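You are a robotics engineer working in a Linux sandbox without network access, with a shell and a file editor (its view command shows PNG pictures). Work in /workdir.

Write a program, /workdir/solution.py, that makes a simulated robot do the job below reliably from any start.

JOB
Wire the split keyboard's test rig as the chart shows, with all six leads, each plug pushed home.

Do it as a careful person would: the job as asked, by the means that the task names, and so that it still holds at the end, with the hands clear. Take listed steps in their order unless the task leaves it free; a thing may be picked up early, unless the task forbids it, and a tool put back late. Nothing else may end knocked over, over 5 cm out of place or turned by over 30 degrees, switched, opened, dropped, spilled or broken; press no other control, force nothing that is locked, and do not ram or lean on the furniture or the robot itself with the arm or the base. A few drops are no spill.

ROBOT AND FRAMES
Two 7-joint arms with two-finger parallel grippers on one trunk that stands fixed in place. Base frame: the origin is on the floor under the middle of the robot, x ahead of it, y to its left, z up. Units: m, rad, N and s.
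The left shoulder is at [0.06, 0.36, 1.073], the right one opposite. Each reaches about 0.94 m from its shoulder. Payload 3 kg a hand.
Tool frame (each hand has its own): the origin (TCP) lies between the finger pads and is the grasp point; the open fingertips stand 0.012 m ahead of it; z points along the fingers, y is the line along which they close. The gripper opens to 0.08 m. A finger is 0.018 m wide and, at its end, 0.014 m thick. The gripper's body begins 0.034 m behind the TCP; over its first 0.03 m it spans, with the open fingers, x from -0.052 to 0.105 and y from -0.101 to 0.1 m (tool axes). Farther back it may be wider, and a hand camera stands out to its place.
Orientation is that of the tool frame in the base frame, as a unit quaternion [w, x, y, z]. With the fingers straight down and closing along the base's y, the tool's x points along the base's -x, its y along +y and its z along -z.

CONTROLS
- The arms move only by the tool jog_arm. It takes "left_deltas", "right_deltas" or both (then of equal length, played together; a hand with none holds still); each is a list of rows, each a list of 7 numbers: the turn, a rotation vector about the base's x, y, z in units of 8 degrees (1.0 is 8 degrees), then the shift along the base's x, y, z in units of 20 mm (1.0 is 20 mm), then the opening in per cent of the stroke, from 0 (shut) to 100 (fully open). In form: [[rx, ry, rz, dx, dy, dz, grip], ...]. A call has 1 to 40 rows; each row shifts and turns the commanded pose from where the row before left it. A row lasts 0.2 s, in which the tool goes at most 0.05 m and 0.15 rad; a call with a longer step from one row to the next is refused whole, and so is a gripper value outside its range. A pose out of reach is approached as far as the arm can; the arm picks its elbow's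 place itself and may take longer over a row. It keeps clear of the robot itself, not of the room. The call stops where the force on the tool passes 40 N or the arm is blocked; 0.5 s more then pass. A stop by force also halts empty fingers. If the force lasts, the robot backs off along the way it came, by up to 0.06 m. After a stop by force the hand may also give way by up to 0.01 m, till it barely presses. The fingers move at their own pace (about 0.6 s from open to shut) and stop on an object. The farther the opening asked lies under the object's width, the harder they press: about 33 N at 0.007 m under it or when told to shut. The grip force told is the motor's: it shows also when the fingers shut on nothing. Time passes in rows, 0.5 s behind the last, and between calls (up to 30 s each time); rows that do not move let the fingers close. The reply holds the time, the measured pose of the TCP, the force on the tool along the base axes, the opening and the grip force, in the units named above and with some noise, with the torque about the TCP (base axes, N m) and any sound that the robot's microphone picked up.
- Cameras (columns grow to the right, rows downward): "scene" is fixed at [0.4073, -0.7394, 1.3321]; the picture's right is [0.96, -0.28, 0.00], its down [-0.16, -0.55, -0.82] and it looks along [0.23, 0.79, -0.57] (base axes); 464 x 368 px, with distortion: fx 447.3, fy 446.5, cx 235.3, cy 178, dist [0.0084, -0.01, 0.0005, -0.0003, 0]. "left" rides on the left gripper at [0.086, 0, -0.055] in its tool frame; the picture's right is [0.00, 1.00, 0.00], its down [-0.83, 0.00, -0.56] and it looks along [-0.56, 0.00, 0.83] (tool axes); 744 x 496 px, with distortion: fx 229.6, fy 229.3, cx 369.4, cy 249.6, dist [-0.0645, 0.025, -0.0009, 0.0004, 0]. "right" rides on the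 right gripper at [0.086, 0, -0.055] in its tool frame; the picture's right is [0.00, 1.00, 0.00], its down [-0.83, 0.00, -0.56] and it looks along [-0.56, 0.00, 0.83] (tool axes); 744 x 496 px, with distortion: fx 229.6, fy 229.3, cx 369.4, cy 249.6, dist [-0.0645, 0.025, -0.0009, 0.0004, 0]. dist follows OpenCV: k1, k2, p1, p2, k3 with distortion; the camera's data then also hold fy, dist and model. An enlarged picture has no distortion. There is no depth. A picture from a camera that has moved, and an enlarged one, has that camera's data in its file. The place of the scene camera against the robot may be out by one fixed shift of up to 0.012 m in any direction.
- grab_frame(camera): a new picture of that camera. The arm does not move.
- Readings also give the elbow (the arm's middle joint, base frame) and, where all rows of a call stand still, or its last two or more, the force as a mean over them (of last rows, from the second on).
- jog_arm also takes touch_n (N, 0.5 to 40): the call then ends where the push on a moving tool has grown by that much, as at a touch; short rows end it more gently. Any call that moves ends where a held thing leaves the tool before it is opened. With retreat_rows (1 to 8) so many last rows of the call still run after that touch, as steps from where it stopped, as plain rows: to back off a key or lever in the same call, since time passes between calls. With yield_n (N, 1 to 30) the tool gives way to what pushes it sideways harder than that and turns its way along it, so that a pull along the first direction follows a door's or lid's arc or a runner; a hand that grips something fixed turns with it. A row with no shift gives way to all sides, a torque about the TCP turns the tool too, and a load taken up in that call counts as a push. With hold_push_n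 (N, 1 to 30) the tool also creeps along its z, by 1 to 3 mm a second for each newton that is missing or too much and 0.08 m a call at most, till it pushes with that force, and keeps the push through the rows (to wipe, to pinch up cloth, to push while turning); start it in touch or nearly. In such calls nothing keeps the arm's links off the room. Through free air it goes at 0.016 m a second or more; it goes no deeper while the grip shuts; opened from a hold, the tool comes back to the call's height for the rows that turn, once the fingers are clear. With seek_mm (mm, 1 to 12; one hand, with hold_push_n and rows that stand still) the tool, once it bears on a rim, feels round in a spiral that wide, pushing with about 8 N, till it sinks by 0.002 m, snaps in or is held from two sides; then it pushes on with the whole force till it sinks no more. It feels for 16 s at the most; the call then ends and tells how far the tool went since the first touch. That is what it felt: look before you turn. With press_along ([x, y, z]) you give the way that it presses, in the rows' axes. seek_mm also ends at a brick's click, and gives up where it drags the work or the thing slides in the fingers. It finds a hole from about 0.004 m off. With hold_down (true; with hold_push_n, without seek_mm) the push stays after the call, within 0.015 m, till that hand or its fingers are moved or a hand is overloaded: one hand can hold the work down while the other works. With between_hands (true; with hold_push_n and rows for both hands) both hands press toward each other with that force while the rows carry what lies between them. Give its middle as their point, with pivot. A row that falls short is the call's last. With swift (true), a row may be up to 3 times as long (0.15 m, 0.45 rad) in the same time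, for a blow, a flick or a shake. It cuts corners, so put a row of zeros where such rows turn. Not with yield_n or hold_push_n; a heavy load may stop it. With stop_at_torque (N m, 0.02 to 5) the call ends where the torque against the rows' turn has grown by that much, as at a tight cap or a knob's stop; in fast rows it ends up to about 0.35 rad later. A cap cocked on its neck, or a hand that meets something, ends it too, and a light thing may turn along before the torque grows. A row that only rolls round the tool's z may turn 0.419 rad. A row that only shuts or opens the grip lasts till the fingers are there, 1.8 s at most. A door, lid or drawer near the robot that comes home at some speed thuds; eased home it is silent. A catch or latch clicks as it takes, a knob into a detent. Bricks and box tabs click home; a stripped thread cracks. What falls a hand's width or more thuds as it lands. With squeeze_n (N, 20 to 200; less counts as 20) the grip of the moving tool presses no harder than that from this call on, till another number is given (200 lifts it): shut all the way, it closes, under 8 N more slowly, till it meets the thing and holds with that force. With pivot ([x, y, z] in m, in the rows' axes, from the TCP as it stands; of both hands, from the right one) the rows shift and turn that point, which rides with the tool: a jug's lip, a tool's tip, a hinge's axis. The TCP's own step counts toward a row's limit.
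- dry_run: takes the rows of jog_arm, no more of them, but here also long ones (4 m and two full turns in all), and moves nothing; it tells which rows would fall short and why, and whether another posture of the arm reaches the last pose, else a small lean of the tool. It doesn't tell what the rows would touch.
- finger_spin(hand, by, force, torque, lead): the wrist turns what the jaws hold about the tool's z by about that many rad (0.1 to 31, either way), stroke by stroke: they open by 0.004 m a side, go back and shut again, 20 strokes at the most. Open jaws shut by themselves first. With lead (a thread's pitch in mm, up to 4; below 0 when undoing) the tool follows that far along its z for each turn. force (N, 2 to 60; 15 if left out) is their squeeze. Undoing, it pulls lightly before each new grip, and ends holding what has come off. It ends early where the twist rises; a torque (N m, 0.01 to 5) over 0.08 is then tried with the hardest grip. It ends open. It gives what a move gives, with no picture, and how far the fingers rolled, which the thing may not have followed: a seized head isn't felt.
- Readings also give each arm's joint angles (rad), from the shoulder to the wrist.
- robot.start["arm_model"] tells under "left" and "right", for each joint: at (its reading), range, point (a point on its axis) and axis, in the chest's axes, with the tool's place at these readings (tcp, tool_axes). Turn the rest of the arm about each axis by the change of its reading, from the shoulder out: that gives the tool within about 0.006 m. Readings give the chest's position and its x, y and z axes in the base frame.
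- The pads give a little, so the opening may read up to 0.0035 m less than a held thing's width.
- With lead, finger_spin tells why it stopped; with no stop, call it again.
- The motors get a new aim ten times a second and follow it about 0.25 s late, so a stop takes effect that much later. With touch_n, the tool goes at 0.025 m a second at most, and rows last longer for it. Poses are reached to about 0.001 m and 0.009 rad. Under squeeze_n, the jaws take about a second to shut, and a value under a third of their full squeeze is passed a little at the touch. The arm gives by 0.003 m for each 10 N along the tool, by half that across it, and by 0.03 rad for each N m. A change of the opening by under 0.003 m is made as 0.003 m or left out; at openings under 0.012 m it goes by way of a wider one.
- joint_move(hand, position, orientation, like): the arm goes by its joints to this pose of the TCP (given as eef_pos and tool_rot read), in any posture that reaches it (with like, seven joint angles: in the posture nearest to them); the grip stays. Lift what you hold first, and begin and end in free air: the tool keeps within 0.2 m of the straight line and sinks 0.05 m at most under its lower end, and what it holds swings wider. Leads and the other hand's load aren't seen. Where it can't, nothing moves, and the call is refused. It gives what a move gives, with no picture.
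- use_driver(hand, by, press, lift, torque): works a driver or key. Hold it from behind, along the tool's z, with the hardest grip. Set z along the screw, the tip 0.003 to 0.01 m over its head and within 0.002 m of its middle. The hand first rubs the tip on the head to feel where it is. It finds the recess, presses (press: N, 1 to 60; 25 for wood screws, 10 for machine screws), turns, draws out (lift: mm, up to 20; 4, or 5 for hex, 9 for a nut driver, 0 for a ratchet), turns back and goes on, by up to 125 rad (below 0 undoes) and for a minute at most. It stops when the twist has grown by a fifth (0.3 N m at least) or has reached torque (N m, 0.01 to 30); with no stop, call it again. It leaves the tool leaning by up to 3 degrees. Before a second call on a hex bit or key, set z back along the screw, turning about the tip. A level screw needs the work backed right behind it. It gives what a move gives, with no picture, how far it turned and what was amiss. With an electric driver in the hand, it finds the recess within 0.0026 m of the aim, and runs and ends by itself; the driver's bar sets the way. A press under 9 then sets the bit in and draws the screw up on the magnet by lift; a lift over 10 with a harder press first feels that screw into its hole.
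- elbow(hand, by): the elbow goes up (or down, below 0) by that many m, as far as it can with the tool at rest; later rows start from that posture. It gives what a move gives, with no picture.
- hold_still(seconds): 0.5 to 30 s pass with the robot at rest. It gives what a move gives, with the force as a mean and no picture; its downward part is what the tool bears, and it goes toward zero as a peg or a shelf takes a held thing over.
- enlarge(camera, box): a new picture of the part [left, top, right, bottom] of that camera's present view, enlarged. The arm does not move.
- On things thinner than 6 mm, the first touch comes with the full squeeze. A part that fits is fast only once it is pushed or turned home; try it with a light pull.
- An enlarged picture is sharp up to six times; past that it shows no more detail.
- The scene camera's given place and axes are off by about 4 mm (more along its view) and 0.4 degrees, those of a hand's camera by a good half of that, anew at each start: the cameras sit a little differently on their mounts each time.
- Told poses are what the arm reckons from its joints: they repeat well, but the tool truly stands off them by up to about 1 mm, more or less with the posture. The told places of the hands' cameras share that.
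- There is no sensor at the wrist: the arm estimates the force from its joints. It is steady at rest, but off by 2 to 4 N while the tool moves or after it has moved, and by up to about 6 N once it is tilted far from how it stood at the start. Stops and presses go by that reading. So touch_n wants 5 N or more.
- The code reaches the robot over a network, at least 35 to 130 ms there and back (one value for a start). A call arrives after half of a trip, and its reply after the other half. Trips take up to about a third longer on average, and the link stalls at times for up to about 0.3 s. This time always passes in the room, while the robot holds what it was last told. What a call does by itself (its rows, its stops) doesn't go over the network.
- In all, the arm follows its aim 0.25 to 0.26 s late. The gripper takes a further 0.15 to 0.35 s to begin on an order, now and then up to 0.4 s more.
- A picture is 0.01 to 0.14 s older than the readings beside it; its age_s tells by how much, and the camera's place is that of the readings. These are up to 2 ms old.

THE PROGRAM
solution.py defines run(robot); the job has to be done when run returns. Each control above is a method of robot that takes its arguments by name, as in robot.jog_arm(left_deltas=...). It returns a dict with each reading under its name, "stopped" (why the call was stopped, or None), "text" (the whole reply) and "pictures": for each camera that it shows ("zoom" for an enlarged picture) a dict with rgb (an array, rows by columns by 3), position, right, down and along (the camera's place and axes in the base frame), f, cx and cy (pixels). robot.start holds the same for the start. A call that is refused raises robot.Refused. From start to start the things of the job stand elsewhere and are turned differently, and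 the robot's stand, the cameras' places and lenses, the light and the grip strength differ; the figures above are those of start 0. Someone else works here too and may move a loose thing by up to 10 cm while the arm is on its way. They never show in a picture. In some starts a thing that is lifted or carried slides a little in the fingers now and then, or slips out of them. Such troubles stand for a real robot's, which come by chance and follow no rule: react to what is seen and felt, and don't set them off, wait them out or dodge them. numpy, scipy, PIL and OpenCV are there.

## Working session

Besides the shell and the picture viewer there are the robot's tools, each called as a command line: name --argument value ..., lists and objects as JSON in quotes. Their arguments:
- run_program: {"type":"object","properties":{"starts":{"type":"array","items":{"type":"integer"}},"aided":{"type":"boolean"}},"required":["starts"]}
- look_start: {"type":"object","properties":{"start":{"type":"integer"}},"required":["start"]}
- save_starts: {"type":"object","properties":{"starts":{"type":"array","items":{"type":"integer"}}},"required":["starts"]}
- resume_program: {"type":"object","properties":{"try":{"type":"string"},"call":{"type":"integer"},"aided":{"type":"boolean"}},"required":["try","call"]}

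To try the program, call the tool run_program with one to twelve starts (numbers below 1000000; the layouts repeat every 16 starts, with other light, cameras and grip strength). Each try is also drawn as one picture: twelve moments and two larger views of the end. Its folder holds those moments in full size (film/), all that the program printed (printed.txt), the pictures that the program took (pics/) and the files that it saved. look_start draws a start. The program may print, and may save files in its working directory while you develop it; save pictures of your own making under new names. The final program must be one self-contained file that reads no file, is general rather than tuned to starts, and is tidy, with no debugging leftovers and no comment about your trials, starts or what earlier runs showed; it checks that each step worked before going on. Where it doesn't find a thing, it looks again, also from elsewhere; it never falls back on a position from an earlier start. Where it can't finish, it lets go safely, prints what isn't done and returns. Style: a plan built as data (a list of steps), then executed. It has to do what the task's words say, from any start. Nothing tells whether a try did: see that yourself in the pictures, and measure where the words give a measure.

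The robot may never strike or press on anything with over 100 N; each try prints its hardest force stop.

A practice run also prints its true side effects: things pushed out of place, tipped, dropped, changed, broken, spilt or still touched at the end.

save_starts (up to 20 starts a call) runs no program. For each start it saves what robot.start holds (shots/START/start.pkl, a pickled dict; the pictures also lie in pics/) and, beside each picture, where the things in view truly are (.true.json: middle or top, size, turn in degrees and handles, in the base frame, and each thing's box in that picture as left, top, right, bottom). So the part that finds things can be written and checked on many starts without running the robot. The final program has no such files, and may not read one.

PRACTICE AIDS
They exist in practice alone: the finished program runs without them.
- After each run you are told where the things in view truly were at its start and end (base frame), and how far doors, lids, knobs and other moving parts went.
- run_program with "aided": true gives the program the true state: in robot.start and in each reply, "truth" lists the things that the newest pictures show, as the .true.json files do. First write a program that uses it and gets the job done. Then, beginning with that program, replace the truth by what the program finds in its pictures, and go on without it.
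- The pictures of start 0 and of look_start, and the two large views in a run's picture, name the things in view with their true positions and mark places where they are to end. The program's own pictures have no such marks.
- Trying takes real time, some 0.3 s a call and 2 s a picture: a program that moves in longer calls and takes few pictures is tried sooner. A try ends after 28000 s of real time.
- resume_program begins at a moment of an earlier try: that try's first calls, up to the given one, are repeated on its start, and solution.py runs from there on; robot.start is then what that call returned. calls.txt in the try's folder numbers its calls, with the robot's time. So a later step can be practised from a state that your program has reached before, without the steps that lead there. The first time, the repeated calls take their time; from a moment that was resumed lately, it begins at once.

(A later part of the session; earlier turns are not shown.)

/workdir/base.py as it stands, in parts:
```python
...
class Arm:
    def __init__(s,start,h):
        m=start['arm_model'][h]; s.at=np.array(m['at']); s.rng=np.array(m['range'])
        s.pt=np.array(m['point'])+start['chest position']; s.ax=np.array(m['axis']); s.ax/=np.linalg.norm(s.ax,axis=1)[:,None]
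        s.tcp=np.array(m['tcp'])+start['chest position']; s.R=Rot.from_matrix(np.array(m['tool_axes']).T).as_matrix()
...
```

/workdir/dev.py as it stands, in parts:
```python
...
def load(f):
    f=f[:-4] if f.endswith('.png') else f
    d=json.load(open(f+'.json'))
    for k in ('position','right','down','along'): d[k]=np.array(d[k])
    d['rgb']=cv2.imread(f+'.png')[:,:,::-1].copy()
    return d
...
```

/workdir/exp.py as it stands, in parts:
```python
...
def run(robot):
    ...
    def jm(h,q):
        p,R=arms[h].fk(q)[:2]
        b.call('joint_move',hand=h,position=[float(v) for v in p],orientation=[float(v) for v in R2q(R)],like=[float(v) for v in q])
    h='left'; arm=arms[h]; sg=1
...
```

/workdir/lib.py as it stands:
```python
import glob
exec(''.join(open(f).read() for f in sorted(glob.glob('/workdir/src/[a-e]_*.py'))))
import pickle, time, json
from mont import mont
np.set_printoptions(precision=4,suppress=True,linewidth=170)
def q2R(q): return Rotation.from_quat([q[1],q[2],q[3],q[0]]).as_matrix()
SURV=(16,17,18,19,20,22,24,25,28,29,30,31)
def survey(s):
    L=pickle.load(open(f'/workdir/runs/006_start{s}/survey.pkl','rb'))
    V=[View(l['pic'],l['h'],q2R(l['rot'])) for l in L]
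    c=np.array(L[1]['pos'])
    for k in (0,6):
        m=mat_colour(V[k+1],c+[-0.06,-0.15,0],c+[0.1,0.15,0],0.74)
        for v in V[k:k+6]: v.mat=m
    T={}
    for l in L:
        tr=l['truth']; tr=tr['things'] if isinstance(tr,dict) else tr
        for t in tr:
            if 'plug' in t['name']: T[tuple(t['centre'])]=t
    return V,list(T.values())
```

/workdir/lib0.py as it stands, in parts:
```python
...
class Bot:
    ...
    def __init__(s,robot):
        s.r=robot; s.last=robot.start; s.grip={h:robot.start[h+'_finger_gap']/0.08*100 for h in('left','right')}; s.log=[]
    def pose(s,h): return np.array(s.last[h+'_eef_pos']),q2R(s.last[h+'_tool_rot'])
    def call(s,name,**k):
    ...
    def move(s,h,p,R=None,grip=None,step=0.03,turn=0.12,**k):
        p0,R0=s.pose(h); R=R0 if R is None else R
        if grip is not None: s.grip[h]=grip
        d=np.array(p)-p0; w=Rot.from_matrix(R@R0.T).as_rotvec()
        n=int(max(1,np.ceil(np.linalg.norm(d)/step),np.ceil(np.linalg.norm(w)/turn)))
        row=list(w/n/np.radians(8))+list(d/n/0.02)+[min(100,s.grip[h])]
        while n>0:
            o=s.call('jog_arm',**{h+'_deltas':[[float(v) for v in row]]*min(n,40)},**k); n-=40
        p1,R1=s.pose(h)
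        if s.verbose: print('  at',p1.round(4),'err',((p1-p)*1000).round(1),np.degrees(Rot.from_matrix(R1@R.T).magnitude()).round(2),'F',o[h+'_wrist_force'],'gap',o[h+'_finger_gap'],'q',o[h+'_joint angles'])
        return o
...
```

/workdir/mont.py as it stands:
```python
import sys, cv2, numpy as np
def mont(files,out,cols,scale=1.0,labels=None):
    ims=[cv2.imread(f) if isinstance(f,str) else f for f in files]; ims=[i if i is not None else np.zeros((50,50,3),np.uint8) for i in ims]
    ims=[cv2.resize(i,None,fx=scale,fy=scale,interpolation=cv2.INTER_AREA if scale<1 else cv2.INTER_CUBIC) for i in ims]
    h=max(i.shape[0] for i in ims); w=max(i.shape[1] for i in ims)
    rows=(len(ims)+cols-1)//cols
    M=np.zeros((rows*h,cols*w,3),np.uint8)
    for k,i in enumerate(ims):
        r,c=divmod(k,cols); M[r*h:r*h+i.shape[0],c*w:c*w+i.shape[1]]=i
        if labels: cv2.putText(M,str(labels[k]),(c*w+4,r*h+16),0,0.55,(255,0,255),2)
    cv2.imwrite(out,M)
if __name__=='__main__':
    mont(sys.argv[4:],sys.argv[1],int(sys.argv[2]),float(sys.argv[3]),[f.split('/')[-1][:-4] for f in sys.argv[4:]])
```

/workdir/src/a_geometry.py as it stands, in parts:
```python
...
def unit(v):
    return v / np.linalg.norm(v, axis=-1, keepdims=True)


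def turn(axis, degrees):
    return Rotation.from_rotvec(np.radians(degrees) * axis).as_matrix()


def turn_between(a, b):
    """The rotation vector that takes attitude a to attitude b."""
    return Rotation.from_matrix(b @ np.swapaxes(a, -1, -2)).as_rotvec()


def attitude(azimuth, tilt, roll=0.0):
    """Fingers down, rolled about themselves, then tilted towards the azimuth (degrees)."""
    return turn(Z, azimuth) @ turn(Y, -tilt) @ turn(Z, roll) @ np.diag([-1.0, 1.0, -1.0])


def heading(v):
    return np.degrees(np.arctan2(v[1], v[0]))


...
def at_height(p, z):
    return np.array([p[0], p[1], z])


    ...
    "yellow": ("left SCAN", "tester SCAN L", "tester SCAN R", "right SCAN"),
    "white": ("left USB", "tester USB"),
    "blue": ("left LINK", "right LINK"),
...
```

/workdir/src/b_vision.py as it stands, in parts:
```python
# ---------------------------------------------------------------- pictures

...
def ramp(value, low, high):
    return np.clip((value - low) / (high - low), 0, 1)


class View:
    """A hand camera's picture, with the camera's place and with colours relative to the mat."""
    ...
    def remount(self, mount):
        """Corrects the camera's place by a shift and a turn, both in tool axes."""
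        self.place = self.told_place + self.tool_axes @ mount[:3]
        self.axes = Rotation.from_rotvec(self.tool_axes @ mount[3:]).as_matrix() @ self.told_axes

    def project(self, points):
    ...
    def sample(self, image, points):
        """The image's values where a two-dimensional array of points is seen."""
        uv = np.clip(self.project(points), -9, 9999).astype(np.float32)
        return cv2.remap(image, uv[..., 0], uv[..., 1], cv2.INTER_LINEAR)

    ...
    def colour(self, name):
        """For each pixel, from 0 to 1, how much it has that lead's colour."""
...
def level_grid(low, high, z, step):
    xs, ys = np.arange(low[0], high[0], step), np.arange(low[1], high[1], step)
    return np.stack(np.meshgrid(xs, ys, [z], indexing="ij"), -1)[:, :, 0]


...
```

View /workdir/view/a.png

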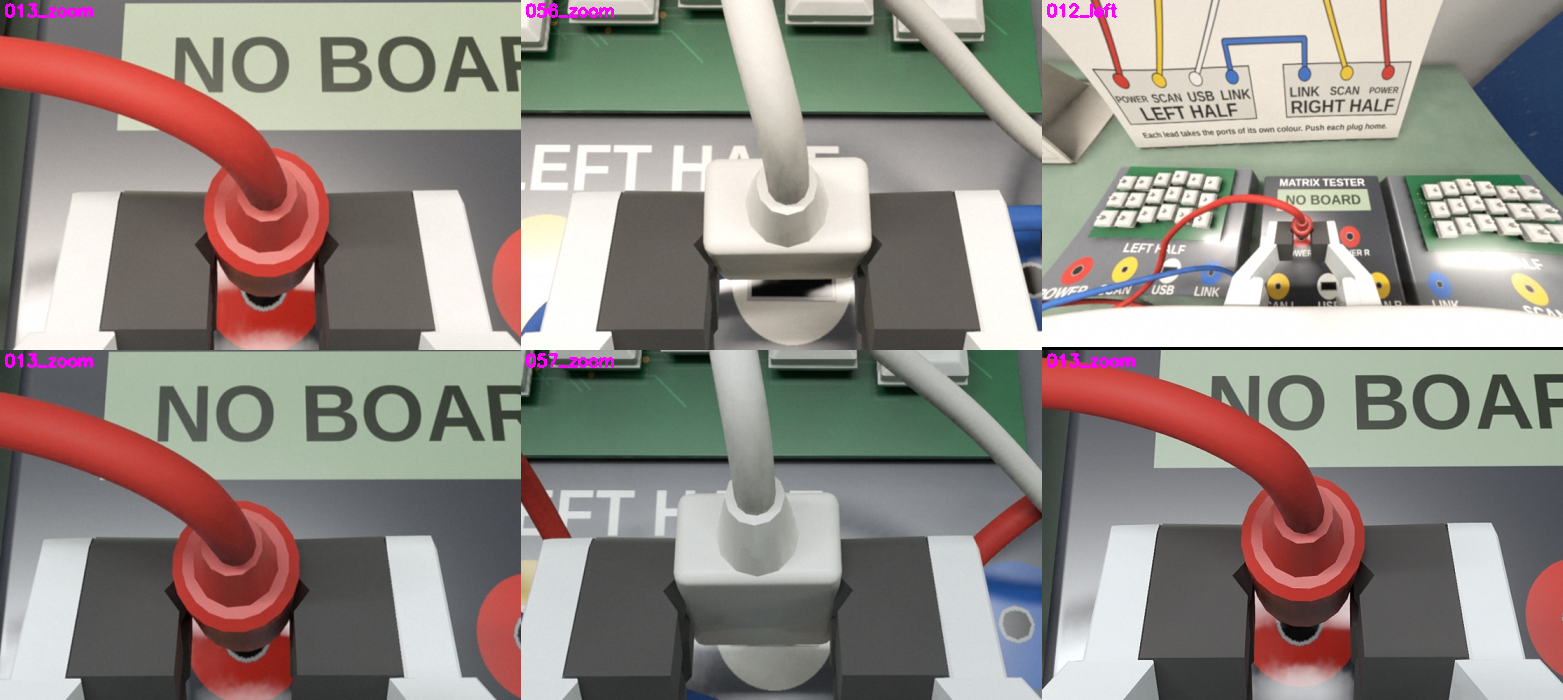

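```bash
cd /workdir; cat > src/c_plugs.py <<'E'
# ---------------------------------------------------------------- plugs

Shape = namedtuple("Shape", "pin body wide thin")   # lengths of pin and body, the body's half sizes
SHAPES = {
    "red": Shape(0.009, 0.026, 0.006, 0.006),
    "yellow": Shape(0.014, 0.025, 0.0055, 0.0055),
    "blue": Shape(0.014, 0.025, 0.0055, 0.0055),
    "white": Shape(0.009, 0.026, 0.008, 0.0045),
}
RELIEF = 0.011   # the sleeve between body and cord


@dataclass
class Plug:
    colour: str
    place: np.ndarray    # the middle of the body
    axes: np.ndarray     # columns: towards the pin, across the wide side, across the thin side
    quality: float = 0.0

    @property
    def shape(self):
        return SHAPES[self.colour]

    @property
    def along(self):
        return self.axes[:, 0]

    @property
    def is_round(self):
        return self.shape.wide == self.shape.thin

    @property
    def tip(self):
        return self.place + self.along * (self.shape.body / 2 + self.shape.pin)

    def moved(self, shift, axes):
        return Plug(self.colour, shift + axes @ self.place, axes @ self.axes, self.quality)

    def parts(self):
        """The corners of the body, the relief and the pin."""
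        pin, body, wide, thin = self.shape
        disc = CIRCLE[:, [2, 0, 1]]
        square = np.array([[0, a * u, b * v] for a in (-1, 1) for b in (-1, 1) for u, v in ((1, 0.8), (0.9, 1))])
        section = disc * wide if self.is_round else square * [0, wide, thin]
        front, back = X * body / 2, -X * body / 2
        parts = (np.r_[section + front, section + back],
                 np.r_[disc * 0.0037 + back, disc * 0.0025 + back - X * RELIEF],
                 np.r_[section * 0.75 + front, section * 0.75 + front + X * pin])
        return [self.place + part @ self.axes.T for part in parts]


def plug_axes(azimuth, pitch, roll=0.0):
    """Axes of a plug that points at the azimuth and by the pitch downwards (degrees; arrays allowed)."""
    angles = np.stack(np.broadcast_arrays(azimuth, pitch, roll), -1)
    return Rotation.from_euler("ZYX", angles, degrees=True).as_matrix()


def plug_likeness(view, colour, places, alongs):
    """For many guessed plugs: how well the colour fills body and relief and stays out of their surround."""
    shape = SHAPES[colour]
    half, edge = shape.body / 2, shape.wide + 0.003
    inside = [(a, b) for a in np.linspace(-half + 0.002, half - 0.002, 5) for b in (-0.0034, 0, 0.0034)]
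    inside += [(-half - a, 0) for a in (0.003, 0.006, 0.009, 0.012, 0.016)]
    outside = [(a, b) for a in np.linspace(-half, half, 4) for b in (-edge, edge)]
    outside += [(-half - a, b) for a in (0.007, 0.012) for b in (-0.006, 0.006)]
    outside += [(half + 0.006, b) for b in (-0.004, 0, 0.004)] if colour != "white" else \
        [(half + 0.014, b) for b in (-0.003, 0, 0.003)]
    spots = np.array(inside + outside)
    weights = np.r_[np.full(len(inside), 1 / len(inside)), np.full(len(outside), -1 / len(outside))]
    across = unit(np.cross(alongs, places - view.place) + 1e-9)
    points = places[:, None] + spots[:, :1] * alongs[:, None] + spots[:, 1:] * across[:, None]
    return np.concatenate([view.sample(view.colour(colour), points[k:k + 20000]) @ weights
                           for k in range(0, len(points), 20000)])


def spot_plugs(view, colour, low, high, z):
    """Plugs that seem to lie level at that height in a rectangle, best first."""
    grid = level_grid(low, high, z, 0.001)
    thickness = cv2.distanceTransform((view.sample(view.colour(colour), grid) > 0.5).astype(np.uint8),
                                      cv2.DIST_L2, 3)
    thick = (thickness > 3.2) & (cv2.dilate(thickness, np.ones((21, 21), np.uint8)) < 17)
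    places = grid[::2, ::2][thick[::2, ::2]]
    if not len(places):
        return []
    axes = plug_axes(np.arange(0, 360, 10), 0)
    scores = plug_likeness(view, colour, np.repeat(places, len(axes), 0),
                           np.tile(axes[:, :, 0], (len(places), 1))).reshape(len(places), -1)
    plugs = []
    for k in np.argsort(-scores.max(1)):
        if scores[k].max() < 0.55:
            break
        plug = Plug(colour, places[k], axes[scores[k].argmax()], scores[k].max())
        if all(np.linalg.norm(((plug.place - p.place) @ p.axes / [0.028, 0.010, 1])) > 1 for p in plugs):
            plugs.append(plug)
    return plugs


def outline(view, plug):
    """Points on the plug's outline in the view, with their outward directions in the picture."""
    parts = plug.parts()
    pixels = [view.project(part).astype(np.float32) for part in parts]
    hulls = [cv2.convexHull(uv, returnPoints=False)[:, 0] for uv in pixels]
    points, normals = [], []
    for k, count in ((0, 56), (1, 20)):
        loop = np.r_[hulls[k], hulls[k][0]]
        corners, sides = parts[k][loop], np.diff(pixels[k][loop], axis=0).astype(float)
        lengths = np.linalg.norm(sides, axis=1) + 1e-9
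        ends = np.cumsum(lengths)
        marks = (np.arange(count) + 0.5) / count * ends[-1]
        side = np.searchsorted(ends, marks)
        share = 1 - (ends[side] - marks) / lengths[side]
        point = corners[side] + share[:, None] * (corners[side + 1] - corners[side])
        hiding = [1 - k] + ([] if plug.is_round else [2])
        free = [all(cv2.pointPolygonTest(pixels[m][hulls[m]], tuple(uv), False) < 0 for m in hiding)
                for uv in view.project(point)]
        points.append(point[free])
        normals.append((sides[side] / lengths[side, None])[free][:, ::-1] * [1, -1])
    return np.concatenate(points), np.concatenate(normals)


def edge_offsets(view, plug, reach):
    """How far (m) the colour's edge lies outside each outline point, its weight, and its change with the pose."""
    points, normals = outline(view, plug)
    uv = view.project(points)
    slopes = np.stack([((view.project(points + 1e-4 * axis) - uv) * normals).sum(1) / 1e-4 for axis in (X, Y, Z)], -1)
    scale = np.linalg.norm(slopes, axis=1, keepdims=True) + 1e-6
    steps = np.linspace(-1.5, 1.5, 37) * reach
    line = np.clip(uv[:, None] + (steps * scale)[..., None] * normals[:, None], -9, 9999).astype(np.float32)
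    profile = cv2.remap(view.colour(plug.colour), line[..., 0], line[..., 1], cv2.INTER_LINEAR)
    kernel = np.r_[np.ones(6), 0, -np.ones(6)].astype(np.float32)[None] / 6
    drop = cv2.filter2D(profile, -1, kernel)[:, 6:-6]
    best = (drop * (1 - 0.3 * (steps[6:-6] / reach) ** 2)).argmax(1)
    strength = drop[np.arange(len(best)), best]
    near = np.maximum(drop - 0.7 * strength[:, None], 0) * (abs(np.arange(25) - best[:, None]) < 4)
    offsets = (near * steps[6:-6]).sum(1) / (near.sum(1) + 1e-9)
    outward = slopes / scale
    return offsets, ramp(strength, 0.2, 0.6), np.c_[outward, np.cross(points - plug.place, outward)]


def fit_plug(views, plug, freedom=np.eye(6), reaches=(4, 4, 3, 3, 2, 2, 1.5, 1.5, 1.2, 1.2)):
    """Fits the plug's outline to the views. The rows of freedom are the shifts and turns it may make."""
    damping = np.diag([0.05] * 3 + [2e-5] * 3)
    for reach in reaches:
        offsets, weights, slopes = map(np.concatenate, zip(*(edge_offsets(v, plug, reach / 1000) for v in views)))
        slopes, step = slopes @ freedom.T, np.zeros(len(freedom))
        for _ in range(3):
            trust = weights / (1 + ((offsets - slopes @ step) / (0.00035 * reach)) ** 2)
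            step = np.linalg.solve(slopes.T * trust @ slopes + freedom @ damping @ freedom.T, slopes.T @ (trust * offsets))
        step = step @ freedom
        plug = Plug(plug.colour, plug.place + step[:3], Rotation.from_rotvec(step[3:]).as_matrix() @ plug.axes)
    plug.quality = min(np.mean(weights * (1 - ramp(abs(offsets), 0.0004, 0.001)))
                       for offsets, weights, _ in (edge_offsets(v, plug, 0.0012) for v in views))
    return plug


def measure_plug(views, guess):
    """The plug's full pose from two or more views; the guess has to be right as seen from the first."""
    sight = unit(guess.place - views[0].place)
    grid = np.meshgrid(np.arange(-0.004, 0.05, 0.003), np.arange(-20, 21, 10), np.arange(-15, 76, 15))
    lift, swing, pitch = (g.ravel() for g in grid)
    places = guess.place + lift[:, None] * sight / sight[2]
    axes = plug_axes(heading(guess.along) + swing, pitch)
    scores = sum(plug_likeness(view, guess.colour, places, axes[:, :, 0]) for view in views)
    starts = [k for k in (np.where(pitch == p, scores, -9).argmax() for p in np.unique(pitch))]
    starts = sorted(starts, key=lambda k: -scores[k])[:2]
    rolls = (0,) if guess.is_round else (0, 45, 90, 135)
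    fits = [fit_plug(views, Plug(guess.colour, places[k], axes[k] @ turn(X, roll))) for k in starts for roll in rolls]
    return max(fits, key=lambda plug: plug.quality)


E
cat >> lib.py <<'E'
def draw(v,plugs,im=None):
    im=v.rgb[:,:,::-1].copy() if im is None else im
    for p in plugs:
        P,N=outline(v,p)
        for u in v.project(P): cv2.circle(im,(int(u[0]*8),int(u[1]*8)),8,(255,0,255),-1,cv2.LINE_AA,3)
        a,b=v.project([p.place,p.tip]); cv2.line(im,tuple(a.astype(int).tolist()),tuple(b.astype(int).tolist()),(0,0,0),1)
    return im
def ppr(p):
    e=Rotation.from_matrix(p.axes).as_euler('ZYX',degrees=True)
    return '%s (%.4f %.4f %.4f) az %.0f pitch %.1f roll %.0f q %.2f'%(p.colour,*p.place,*e,p.quality)
E
cat > t4.py <<'E'
from lib import *
C=pickle.load(open('calib.pkl','rb'))
E=[]
for s in SURV:
    V,T=survey(s); m,P=C[s]; c=P['tester USB']
    for v in V: v.remount(m[v.hand])
    t0=time.time(); out=[]; al=[]
    for col in SHAPES:
        ps=spot_plugs(V[1],col,c+[-0.30,-0.32,0],c+[-0.04,0.36,0],0.746); out.append(col[0]+str([round(float(p.quality),2) for p in ps])); al+=ps
    t1=time.time()
    for p in al:
        if abs(p.place[1]-c[1])>0.2: continue
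        f=measure_plug([V[1],V[0] if p.place[1]>c[1]+0.05 else V[6]],p)
        mid=f.tip-f.along*(f.shape.pin+f.shape.body+RELIEF)/2
        t=min(T,key=lambda t:np.linalg.norm(t['centre']-mid))
        e=Rotation.from_matrix(f.axes).as_euler('ZYX',degrees=True)
        E.append([s,list(SHAPES).index(p.colour),*((mid-t['centre'])*1000),(e[0]-t['yaw']-90+90)%180-90,e[1],(e[2]+90)%180-90 if p.colour=='white' else 0,f.quality])
    print(s,*out,'%.1f %.1f'%(t1-t0,time.time()-t1))
E=np.array(E); np.set_printoptions(precision=2)
for k in range(4): e=E[E[:,1]==k][:,2:]; print(list(SHAPES)[k],len(e),np.median(e,0),np.median(abs(e-np.median(e,0)),0)*1.5)
print(E[(abs(E[:,2:5]).max(1)>3)|(abs(E[:,5:7]).max(1)>6)|(abs(E[:,7])>15)|(E[:,8]<0.4)])
E
python3 t4.py
```

```text
16 r[1.0, 1.0, 1.0, 1.0, 0.6, 0.58] y[1.0, 1.0, 1.0, 1.0, 0.64, 0.63, 0.6, 0.58, 0.57, 0.57, 0.57] b[0.98, 0.97] w[1.0, 0.99] 0.4 0.9
17 r[1.0, 1.0, 0.99, 0.99, 0.56] y[1.0, 1.0, 1.0, 1.0, 0.61, 0.6, 0.58, 0.58, 0.58, 0.57, 0.57, 0.56, 0.55, 0.55] b[0.99, 0.98] w[0.98, 0.98] 0.3 1.0
18 r[1.0, 0.99, 0.99, 0.96, 0.57] y[1.0, 1.0, 1.0, 0.99, 0.62, 0.62, 0.59, 0.56, 0.56] b[1.0, 0.99] w[1.0, 0.98] 0.3 0.9
19 r[1.0, 1.0, 1.0, 1.0, 0.59] y[1.0, 1.0, 1.0, 1.0, 0.63, 0.63, 0.61, 0.61, 0.58, 0.56, 0.56, 0.56, 0.55, 0.55] b[0.98, 0.98] w[1.0, 1.0, 0.55] 0.3 1.0
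20 r[1.0, 1.0, 1.0, 0.99, 0.57] y[1.0, 1.0, 1.0, 1.0, 0.62, 0.61, 0.59, 0.59, 0.58, 0.57, 0.57, 0.56, 0.56, 0.55, 0.55] b[1.0, 1.0] w[0.99, 0.99, 0.57] 0.3 1.0
22 r[1.0, 1.0, 1.0, 0.99, 0.59, 0.59, 0.57] y[1.0, 1.0, 0.99, 0.92, 0.67, 0.65, 0.63, 0.62, 0.62, 0.6, 0.59, 0.57, 0.56, 0.56] b[1.0, 0.99] w[1.0, 0.99, 0.77, 0.64] 0.3 1.5
24 r[1.0, 1.0, 1.0, 0.99, 0.56] y[1.0, 1.0, 0.99, 0.96, 0.71, 0.64, 0.64, 0.63, 0.62, 0.62, 0.62, 0.61, 0.61, 0.6, 0.59, 0.57, 0.57, 0.56, 0.55] b[0.97, 0.96] w[1.0, 1.0, 0.56] 0.4 1.3
25 r[1.0, 1.0, 1.0, 1.0, 0.56] y[1.0, 1.0, 0.97, 0.96, 0.63, 0.62, 0.59, 0.59, 0.57, 0.57, 0.57, 0.56, 0.56, 0.56] b[0.96, 0.95] w[1.0, 0.98] 0.2 1.0
28 r[1.0, 1.0, 1.0, 0.88, 0.59, 0.58, 0.56] y[1.0, 1.0, 1.0, 1.0, 0.6, 0.58, 0.58, 0.58, 0.57, 0.57, 0.57, 0.56] b[0.99, 0.99] w[1.0, 0.99, 0.82, 0.74] 0.3 1.5
29 r[1.0, 1.0, 1.0, 0.99, 0.57] y[1.0, 1.0, 1.0, 0.98, 0.65, 0.63, 0.61, 0.6, 0.58, 0.57, 0.57, 0.56, 0.56, 0.56, 0.55, 0.55] b[0.99, 0.98] w[1.0, 0.99] 0.2 0.9
30 r[1.0, 1.0, 0.99, 0.98, 0.55] y[1.0, 1.0, 1.0, 1.0, 0.64, 0.59, 0.58, 0.56, 0.55] b[0.97, 0.95] w[1.0, 0.99, 0.81, 0.8, 0.77, 0.77, 0.76, 0.76, 0.71, 0.67, 0.66, 0.61] 0.4 2.9
31 r[1.0, 1.0, 0.99, 0.97] y[1.0, 1.0, 0.98, 0.65, 0.63, 0.6, 0.55, 0.55, 0.55] b[0.99, 0.98] w[0.99, 0.97] 0.3 1.0
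red 48 [-0.9  -0.25 -0.14  0.18 -0.64  0.    0.4 ] [0.77 0.55 0.56 0.41 0.73 0.   0.08]
yellow 35 [-95.77 -12.37  -3.15   0.14   0.95   0.     0.25] [66.19 43.54  2.3  27.51  5.54  0.    0.05]
blue 24 [-0.65 -0.2   0.28  0.12 -0.91  0.    0.35] [0.81 0.71 0.67 0.66 0.6  0.   0.05]
white 35 [  0.21  -0.12   3.55  -0.2   -3.16 -22.38   0.32] [ 1.73  0.94  1.53  1.29  2.02 57.4   0.14]
[[ 16.     0.    -0.95 ...   0.93   0.     0.33]
 [ 16.     0.    -0.81 ...  -0.2    0.     0.39]
 [ 16.     0.    -0.59 ...  -1.55   0.     0.39]
 ...
 [ 31.     2.    -0.37 ...  -0.52   0.     0.29]
 [ 31.     3.     3.17 ...  -4.14  25.2    0.23]
 [ 31.     3.     1.87 ...  -2.77 -36.34   0.2 ]]
```

```bash
cd /workdir; python3 - <<'E'
import pickle,numpy as np
np.set_printoptions(precision=3,suppress=True,linewidth=150)
S=pickle.load(open('shots/0/start.pkl','rb'))
for h in('left','right'):
    m=S['arm_model'][h]; print(np.c_[np.array(m['point']),np.array(m['axis']),m['at']]); print(m['tcp'],m['tool_axes'])
print(S['chest axes'])
E
df -h /workdir | tail -1; grep -h "snap\|since the first" runs/005_start0/printed.txt | cut -c1-400 | head -5
```

```text
[[ 0.06   0.36   0.     0.     0.    -1.     0.355]
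 [ 0.06   0.36   0.     0.347  0.938  0.    -0.006]
 [ 0.058  0.361  0.316  0.006 -0.002 -1.     0.097]
 [ 0.133  0.325  0.317  0.436  0.9    0.001  2.291]
 [ 0.442  0.175  0.127 -0.68   0.329  0.655  0.001]
 [ 0.442  0.175  0.127  0.436  0.9    0.     0.857]
 [ 0.521  0.136  0.02  -0.    -0.     1.     0.45 ]]
[0.5216, 0.1364, -0.0796] [[-1.0, 0.0007, -0.0001], [0.0007, 1.0, 0.0001], [0.0001, 0.0001, -1.0]]
[[ 0.06  -0.36   0.     0.     0.     1.     0.124]
 [ 0.06  -0.36   0.    -0.124  0.992  0.    -0.363]
 [-0.051 -0.374  0.295 -0.352 -0.044  0.935  0.11 ]
 [ 0.024 -0.355  0.325 -0.225  0.974 -0.039  2.436]
 [ 0.391 -0.275  0.211  0.857  0.179 -0.483  0.042]
 [ 0.391 -0.275  0.211 -0.205  0.979 -0.003  1.067]
 [ 0.477 -0.257  0.104  0.001 -0.002 -1.     0.204]]
[0.4773, -0.2576, 0.0044] [[-1.0, -0.0031, -0.001], [-0.0031, 1.0, -0.0023], [0.001, -0.0023, -1.0]]
[[1.0, -0.0002, 0.0], [0.0002, 1.0, 0.0], [0.0, 0.0, 1.0]]
/dev/vda        252G  1.9G   80G   3% /
the left tool went since the first touch: [-0.0002, -0.0002, -0.0077]
heard: snap
since the first touch: [-0.0006, -0.0005, -0.0074]
heard: snap
```

```bash
cd /workdir; cat > src/d_arm.py <<'E'
# ---------------------------------------------------------------- arms

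STROKE = 0.08
UPRIGHT = [np.array([0.3, 0.6, 0.0, 1.9, 0.0, 0.9, roll]) for roll in (1.2, -0.8, -2.8)]
WRIST_OVER = [np.array([0.3, 0.8, lean, 1.7, -2.4, 0.45, -0.5]) for lean in (0.0, 0.5, -0.5)]


class Setback(Exception):
    """Something did not work out; the step may be tried afresh."""


def block(xs, ys, zs, spacing=0.012):
    ticks = [np.linspace(a, b, max(2, int(abs(b - a) / spacing) + 1)) for a, b in (xs, ys, zs)]
    points = np.stack(np.meshgrid(*ticks, indexing="ij"), -1).reshape(-1, 3)
    return points[np.any([np.isin(points[:, k], ends) for k, ends in enumerate((xs, ys, zs))], axis=0)]


HAND_BODY = np.concatenate([
    block((-0.016, 0.016), (-0.100, 0.100), (-0.035, -0.045)),            # palm
    block((-0.024, 0.024), (-0.102, 0.102), (-0.055, -0.100), 0.02),
    block((-0.052, -0.029), (-0.018, 0.018), (-0.047, -0.082)),           # box opposite the camera
    [[x, y, z] for x, z in ((0.093, -0.050), (0.107, -0.069), (0.075, -0.059), (0.088, -0.082), (0.055, -0.075))
     for y in (-0.014, 0, 0.014)],                                        # camera
    *[CIRCLE[::2] * 0.044 + [0, 0, z] for z in (-0.111, -0.15)]])         # wrist


def finger_corners(gap):
    """Points on the two fingers in the tool frame, one array for each."""
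    finger = np.array([[x, gap / 2 + share * thick, z] for z, thick in ((0.012, 0.014), (-0.007, 0.015), (-0.021, 0.020),
                                                                       (-0.035, 0.026))
                       for x in (-0.009, 0, 0.009) for share in (0, 0.5, 1)])
    return finger, finger * [1, -1, 1]


def box_distance(points, boxes):
    """For each set of points, how far it stays out of all boxes (low and high corners)."""
    points = points[..., None, :].astype(np.float32)
    return np.maximum(boxes[:, 0] - points, points - boxes[:, 1]).max(-1).min((-1, -2))


class Kinematics:
    def __init__(self, start, hand):
        model = start["arm_model"][hand]
        chest, origin = np.array(start["chest axes"], float), np.array(start["chest position"], float)
        self.zero, self.range = np.array(model["at"], float), np.array(model["range"], float)
        self.points = np.array(model["point"]) @ chest + origin
        self.axes = unit(np.array(model["axis"]) @ chest)
        self.tcp = np.array(model["tcp"]) @ chest + origin
        self.tool = Rotation.from_matrix((np.array(model["tool_axes"]) @ chest).T).as_matrix()
        self.cross = np.cross(np.eye(3), self.axes[:, None])

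    def forward(self, joints):
        """For rows of joint angles: the tool's places and axes, and the joints' points and axes."""
        spin, shift = np.tile(np.eye(3), (len(joints), 1, 1)), np.zeros((len(joints), 3))
        points, axes = [], []
        for k, angle in enumerate((joints - self.zero).T[:, :, None, None]):
            points.append(spin @ self.points[k] + shift)
            axes.append(spin @ self.axes[k])
            spin = spin @ (np.eye(3) + np.sin(angle) * self.cross[k] + (1 - np.cos(angle)) * self.cross[k] @ self.cross[k])
            shift = points[k] - spin @ self.points[k]
        return spin @ self.tcp + shift, spin @ self.tool, np.stack(points, 1), np.stack(axes, 1)

    def inverse(self, places, tools, seeds):
        """Joint angles near the seeds for rows of poses, and a strain for each: infinite where out of reach."""
        joints, low, high = np.array(seeds, float), self.range[:, 0] + 0.06, self.range[:, 1] - 0.06
        low[3] = 0.6
        for n in range(45):
            place, tool, points, axes = self.forward(joints)
            error = np.c_[places - place, 0.3 * turn_between(tool, tools)]
            if n == 44 or (n > 15 and abs(error).max() < 2e-4):
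                break
            ease = np.clip(np.minimum(joints - low, high - joints) / 0.3, 0.05, 1)
            jacobian = np.concatenate([np.cross(axes, place[:, None] - points), 0.3 * axes], 2).transpose(0, 2, 1)
            wish = (n < 15) * (0.1 * (seeds - joints) + 0.15 * (1 - ease) * np.sign(low + high - 2 * joints))
            weighted = (jacobian * ease[:, None]).transpose(0, 2, 1)
            rest = error[..., None] - jacobian @ wish[..., None]
            step = wish + (weighted @ np.linalg.solve(jacobian @ weighted + 3e-4 * np.eye(6), rest))[..., 0]
            joints = np.clip(joints + step / np.maximum(1, abs(step).max(1, keepdims=True) / 0.5), low, high)
        tight = 1 - np.clip(np.minimum(joints - low, high - joints) / 0.4, 0, 1)
        strain = (tight ** 2).sum(1) + 0.15 * joints[:, 2] ** 2
        return joints, np.where(abs(error).max(1) < 5e-4, strain, np.inf)

    def bulges(self, joints):
        """The middles of balls that wrap the wrist and the forearm."""
        place, tool, points, axes = self.forward(joints)
        wrist, elbow = points[:, 5], points[:, 3]
        return np.stack([place - 0.2 * tool[:, :, 2], wrist + 0.04 * axes[:, 5], wrist - 0.04 * axes[:, 5],
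                         0.7 * wrist + 0.3 * elbow, 0.35 * wrist + 0.65 * elbow, elbow], 1)


class Hand:
    """One arm with its gripper and camera."""

    def __init__(self, station, name):
        self.station, self.name = station, name
        self.kinematics = Kinematics(station.readings, name)
        self.opening = self.gap
        self.mount, self.mat = np.zeros(6), None
        self.held = None    # the plug between the fingers, in the tool frame

    def reading(self, key):
        return np.array(self.station.readings[f"{self.name}_{key}"], float)

    @property
    def place(self):
        return self.reading("eef_pos")

    @property
    def axes(self):
        return Rotation.from_quat(np.roll(self.reading("tool_rot"), -1)).as_matrix()

    @property
    def joints(self):
        return self.reading("joint angles")

    @property
    def gap(self):
        return float(self.reading("finger_gap"))

    def clearance(self, places, tools, joints=None, gap=None):
        """For rows of poses, the room (m) that is left beyond a safe margin."""
        boxes, bench = self.station.obstacles(), self.station.bench
        fingers = np.concatenate(finger_corners(self.gap if gap is None else gap))
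        body, fingers = (places[:, None] + part @ tools.transpose(0, 2, 1) for part in (HAND_BODY, fingers))
        room = [box_distance(body, boxes) - 0.003, body[..., 2].min(1) - bench - 0.014,
                box_distance(fingers, boxes) - 0.001, fingers[..., 2].min(1) - bench + 0.004]
        if joints is not None:
            balls = self.kinematics.bulges(joints)
            room += [box_distance(balls, boxes) - 0.06, balls[..., 2].min(1) - bench - 0.07]
        return np.min(room, axis=0)

    def postures(self, places, tools, seeds, gap=None):
        """For rows of poses, the easiest joint angles and their strain: infinite where there are none that clear."""
        count = len(seeds)
        places, tools = np.repeat(places, count, 0), np.repeat(tools, count, 0)
        joints, strain = self.kinematics.inverse(places, tools, np.tile(seeds, (len(places) // count, 1)))
        found = np.isfinite(strain)
        if found.any():
            strain[found] += np.where(self.clearance(places[found], tools[found], joints[found], gap) > 0, 0, np.inf)
        best = strain.reshape(-1, count).argmin(1) + np.arange(0, len(strain), count)
        return joints[best], strain[best]

    def jog(self, *poses, pace=0.04, opening=None, **options):
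        """Straight moves through (place, axes) poses. Returns why the move was stopped, if it was."""
        self.opening = self.opening if opening is None else opening
        grip, rows = float(np.clip(100 * self.opening / STROKE, 0, 100)), []
        place, axes = self.place, self.axes
        for next_place, next_axes in poses or [(place, axes)]:
            shift, spin = next_place - place, turn_between(axes, next_axes)
            count = int(max(np.linalg.norm(shift) / pace, np.linalg.norm(spin) / 0.14)) + 1
            rows += [np.r_[spin / count / np.radians(8), shift / count / 0.02, grip].tolist()] * count
            place, axes = next_place, next_axes
        for first in range(0, len(rows), 40):
            stopped = self.station.call("jog_arm", **{f"{self.name}_deltas": rows[first:first + 40]}, **options)
            if stopped:
                return stopped
        return None

    def glide(self, *poses, **options):
        """A jog through free air that has to arrive."""
        self.confirm(self.jog(*poses, **options), poses[-1][0])

    def swing(self, place, axes, seeds):
        """A move by the joints, by way of higher poses if the direct way is not clear."""
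        start, start_axes = self.place, self.axes
        for rise in (0, 0.07, 0.15):
            height = max(start[2], place[2]) + rise
            places = np.array([at_height(start, height), at_height(place, height)] if rise else [start, place])
            first, first_strain = self.postures(places[:1], start_axes[None], [self.joints])
            second, second_strain = self.postures(places[1:], axes[None], seeds)
            if np.isinf(second_strain[0]) or (rise and np.isinf(first_strain[0])):
                continue
            path = np.linspace(first[0] if rise else self.joints, second[0], 16)[1:]
            if self.clearance(*self.kinematics.forward(path)[:2], path).min() < 0.004:
                continue
            if rise:
                self.glide((places[0], start_axes))
            self.confirm(self.station.call(
                "joint_move", hand=self.name, position=places[1].tolist(), like=second[0].tolist(),
                orientation=np.roll(Rotation.from_matrix(axes).as_quat(), 1).tolist()), places[1])
            if rise:
                self.glide((place, axes))
            return
        raise Setback(f"the {self.name} arm has no clear way")

    def go(self, place, axes, seeds, opening=None):
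        """To a pose in free air: straight if the arm can keep its posture, else by the joints."""
        shares = np.linspace(0, 1, 9)[1:, None]
        places = self.place + shares * (place - self.place)
        tools = Rotation.from_rotvec(shares * turn_between(self.axes, axes)).as_matrix() @ self.axes
        joints, strain = self.postures(places, tools, [self.joints], opening)
        upright = (joints[-1, 4] > -1.2) == (seeds[0][4] > -1.2)
        if strain.max() < 1.0 and upright and abs(np.diff(np.r_[[self.joints], joints], axis=0)).max() < 0.4:
            return self.glide((place, axes), opening=opening)
        self.swing(place, axes, seeds)
        if opening is not None and abs(opening - self.opening) > 0.001:
            self.jog(opening=opening)

    def confirm(self, stopped, place):
        if self.held and self.gap < 0.005:
            self.held = None
            raise Setback("the plug slipped out of the fingers")
        if stopped or np.linalg.norm(self.place - place) > 0.01:
            raise Setback(f"the {self.name} arm fell short: {stopped}")

    def picture(self, around=None, size=0.045):
        """The camera's whole view, or an enlargement of what lies within the size of the points."""
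        if around is None:
            picture = self.station.robot.grab_frame(camera=self.name)["pictures"][self.name]
        else:
            lens = self.lens()
            uv = lens.project(np.asarray(around)[:, None] + size * np.r_[np.eye(3), -np.eye(3)]).reshape(-1, 2)
            limit = np.array(lens.rgb.shape[1::-1])
            low = np.clip(uv.min(0), 0, limit - 40)
            high = np.clip(uv.max(0), low + 40, limit)
            box = [int(v) for v in np.r_[low, high]]
            picture = self.station.robot.enlarge(camera=self.name, box=box)["pictures"]["zoom"]
        return View(picture, self.name, self.axes, self.mount, self.mat)

    def lens(self):
        """The camera as it stands now, without a new picture."""
        start = self.station.robot.start
        picture = dict(start["pictures"][self.name])
        spin = self.axes @ Rotation.from_quat(np.roll(start[f"{self.name}_tool_rot"], -1)).as_matrix().T
        picture["position"] = self.place + spin @ (np.array(picture["position"]) - start[f"{self.name}_eef_pos"])
        picture.update({key: spin @ picture[key] for key in ("right", "down", "along")})
        return View(picture, self.name, self.axes, self.mount)


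class Station:
    """The robot, and what it knows of the bench and the rig."""

    def __init__(self, robot):
        self.robot, self.readings = robot, robot.start
        self.hands = {name: Hand(self, name) for name in HANDS}
        self.sockets = {}       # name: the middle of its mouth
        self.filled = set()     # the sockets that hold their plug
        self.top = 0.78         # the height of the rig's boxes, until it is measured

    @property
    def bench(self):
        return self.top - 0.04

    @property
    def middle(self):
        return self.sockets["tester USB"]

    def call(self, tool, **arguments):
        try:
            self.readings = getattr(self.robot, tool)(**arguments)
        except self.robot.Refused as refusal:
            raise Setback(f"{tool} was refused: {refusal}") from refusal
        return self.readings["stopped"]

    def row(self, socket):
        """The front-row sockets of the box that has this socket, from left to right."""
        return np.array([self.sockets[name] for name in FRONT_ROW if name.split()[0] == socket.split()[0]])

    def obstacles(self):
        """Boxes (low and high corners) around the rig, the plugs in it and the furniture beside it."""
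        if not self.sockets:
            return np.array([[[0.3, -1, 0], [2, 1, self.top + 0.03]]], np.float32)
        x, y, top = self.middle
        boxes = [((x + 0.13, y - 0.3, 0), (2, 2, top + 0.24)),                  # the charts
                 ((x - 0.12, -2, 0), (2, y - 0.40, top + 0.20)),                # the cabinet
                 ((x, -2, 0), (2, y - 0.45, top + 0.35)),                       # what stands on it
                 ((x - 0.25, y + 0.31, 0), (2, 2, top - 0.012))]                # the tray and its neighbours
        for name in ("left", "tester", "right"):
            row = self.row(name)
            low, high = row.min(0), row.max(0)
            boxes.append(((low[0] - 0.019, low[1] - 0.026, 0), (2, high[1] + 0.026, top)))
            if name != "tester":
                boxes.append(((low[0] + 0.03, low[1] - 0.01, 0), (2, high[1] + 0.01, top + 0.016)))
        boxes += [(self.sockets[name] - [0.007, 0.008, 0], self.sockets[name] + [0.007, 0.008, 0.04])
                  for name in self.filled]
        return np.array(boxes, np.float32)


E
cat > t6.py <<'E'
from lib import *
C=pickle.load(open('calib.pkl','rb'))
class R: pass
for s in (19,17,16,31):
    r=R(); r.start=pickle.load(open(f'shots/{s%16}/start.pkl','rb')); st=Station(r); st.sockets=C[s][1]
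    print(s,st.middle)
    names=FRONT_ROW+('tester POWER L','tester POWER R')
    for h in HANDS:
      for phi in (68,75):
        t0=time.time()
        P=np.array([st.sockets[n]+[-0.0075,0,0.018] for n in names]); A=np.array([attitude(0,phi,180)]*12)
        q,e=st.hands[h].postures(P,A,WRIST_OVER,0.02)
        print(' ',h,phi,np.array2string(e,precision=1),(st.hands[h].clearance(P,A,q,0.02)*1000).round(0)[[0,5,9,10]],'%.2f'%(time.time()-t0))
      print('    ',q[5].round(2))
      for az,x in ((0,-0.07),(180,-0.15)):
        ys=np.arange(0.3,-0.31,-0.06); P=np.array([st.middle+[x,y,-0.024] for y in ys]); A=np.array([attitude(az,15,0)]*len(P))
        q,e=st.hands[h].postures(P,A,UPRIGHT,0.02); print('   pick',az,np.array2string(e,precision=1))
E
python3 t6.py
```

```text
19 [ 0.7907 -0.1096  0.7796]
  left 68 [0.  0.  0.  0.  0.  0.  0.8 inf inf inf 0.4 inf] [4. 4. 4. 4.] 0.04
  left 75 [0.1 0.  0.  0.  0.  0.  0.7 inf inf inf inf inf] [ 5.  5.  5. -1.] 0.04
     [ 0.69  1.26 -0.08  0.99 -1.98  0.68 -0.78]
   pick 0 [inf  0.  0.  0.  0.  0. inf inf inf inf inf]
   pick 180 [inf 0.  0.  0.  0.  0.3 inf inf inf inf inf]
  right 68 [0.  0.  0.  0.  0.  0.  0.3 0.8 inf inf 0.  0.1] [4. 4. 4. 4.] 0.03
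  right 75 [0.  0.  0.  0.  0.  0.1 0.3 0.8 inf inf inf inf] [ 5.  5.  5. -1.] 0.04
     [ 0.57  0.94 -0.21  1.6  -2.53  0.69 -0.2 ]
   pick 0 [inf 0.2 0.  0.  0.  0.  0.  0.  0.  0.  inf]
   pick 180 [inf inf  0.  0.  0.  0.  0.  0.  0.  0. inf]
17 [0.7913 0.09   0.7804]
  left 68 [inf inf inf 0.6 0.1 0.  0.  0.  0.  0.2 0.  0. ] [4. 4. 4. 4.] 0.03
  left 75 [inf inf 0.9 0.6 0.2 0.  0.  0.  0.  0.2 inf inf] [ 5.  5.  5. -1.] 0.03
     [ 0.58  0.95 -0.2   1.56 -2.48  0.68 -0.24]
   pick 0 [inf  0.  0.  0.  0.  0.  0.  0.  0. inf inf]
   pick 180 [inf  0.  0.  0.  0.  0.  0.  0.  0. inf inf]
  right 68 [inf inf inf inf 0.2 0.  0.  0.  0.  0.1 inf 0.1] [4. 4. 4. 4.] 0.03
  right 75 [inf inf inf inf 0.2 0.  0.  0.  0.  0.2 inf inf] [ 5.  5.  5. -1.] 0.03
     [ 0.68  1.22 -0.1   1.08 -2.02  0.67 -0.71]
   pick 0 [inf inf inf inf inf  0.  0.  0.  0.  0. inf]
   pick 180 [inf inf inf inf inf  0.  0.  0.  0.  0. inf]
16 [ 0.7412 -0.0604  0.7796]
  left 68 [0.4 0.1 0.  0.  0.  0.  0.  0.  inf inf 0.  0. ] [4. 4. 4. 4.] 0.03
  left 75 [0.4 0.2 0.  0.  0.  0.  0.  0.  inf inf inf inf] [ 5.  5.  5. -1.] 0.03
     [ 0.58  1.02  0.09  1.45 -2.25  0.85 -0.59]
   pick 0 [inf 0.  0.  0.  0.  0.  0.  0.1 inf inf inf]
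   pick 180 [inf 0.  0.  0.  0.  0.  0.  0.9 inf inf inf]
  right 68 [0.  0.  0.  0.  0.  0.  0.1 0.3 inf inf 0.  0. ] [4. 4. 4. 4.] 0.03
  right 75 [0.  0.  0.  0.  0.  0.  0.1 0.4 0.9 inf inf inf] [ 5.  5.  5. -1.] 0.04
     [ 0.66  0.88 -0.18  1.71 -2.42  0.77 -0.25]
   pick 0 [inf 0.1 0.  0.  0.  0.  0.  0.  0.  0.  inf]
   pick 180 [inf 0.9 0.  0.  0.  0.  0.  0.  0.  0.  inf]
31 [ 0.6923 -0.0592  0.7798]
  left 68 [0.4 0.1 0.  0.  0.  0.  0.  0.  0.1 inf 0.  0. ] [4. 4. 4. 4.] 0.04
  left 75 [0.4 0.1 0.  0.  0.  0.  0.  0.  0.1 inf inf inf] [ 5.  5.  5. -1.] 0.04
     [ 0.62  0.92  0.1   1.64 -2.25  0.94 -0.52]
   pick 0 [inf 0.  0.  0.  0.  0.  0.  0.  0.4 inf inf]
   pick 180 [inf  0.  0.  0.  0.  0.  0.  0. inf inf inf]
  right 68 [0.  0.  0.  0.  0.  0.  0.1 0.3 inf inf 0.  0. ] [4. 4. 4. 4.] 0.04
  right 75 [0.  0.  0.  0.  0.  0.  0.1 0.3 0.8 inf inf inf] [ 5.  5.  5. -1.] 0.04
     [ 0.71  0.79 -0.17  1.89 -2.42  0.87 -0.22]
   pick 0 [inf  0.  0.  0.  0.  0.  0.  0.  0.  0. inf]
   pick 180 [inf  0.  0.  0.  0.  0.  0.  0.  0.  0. inf]
```

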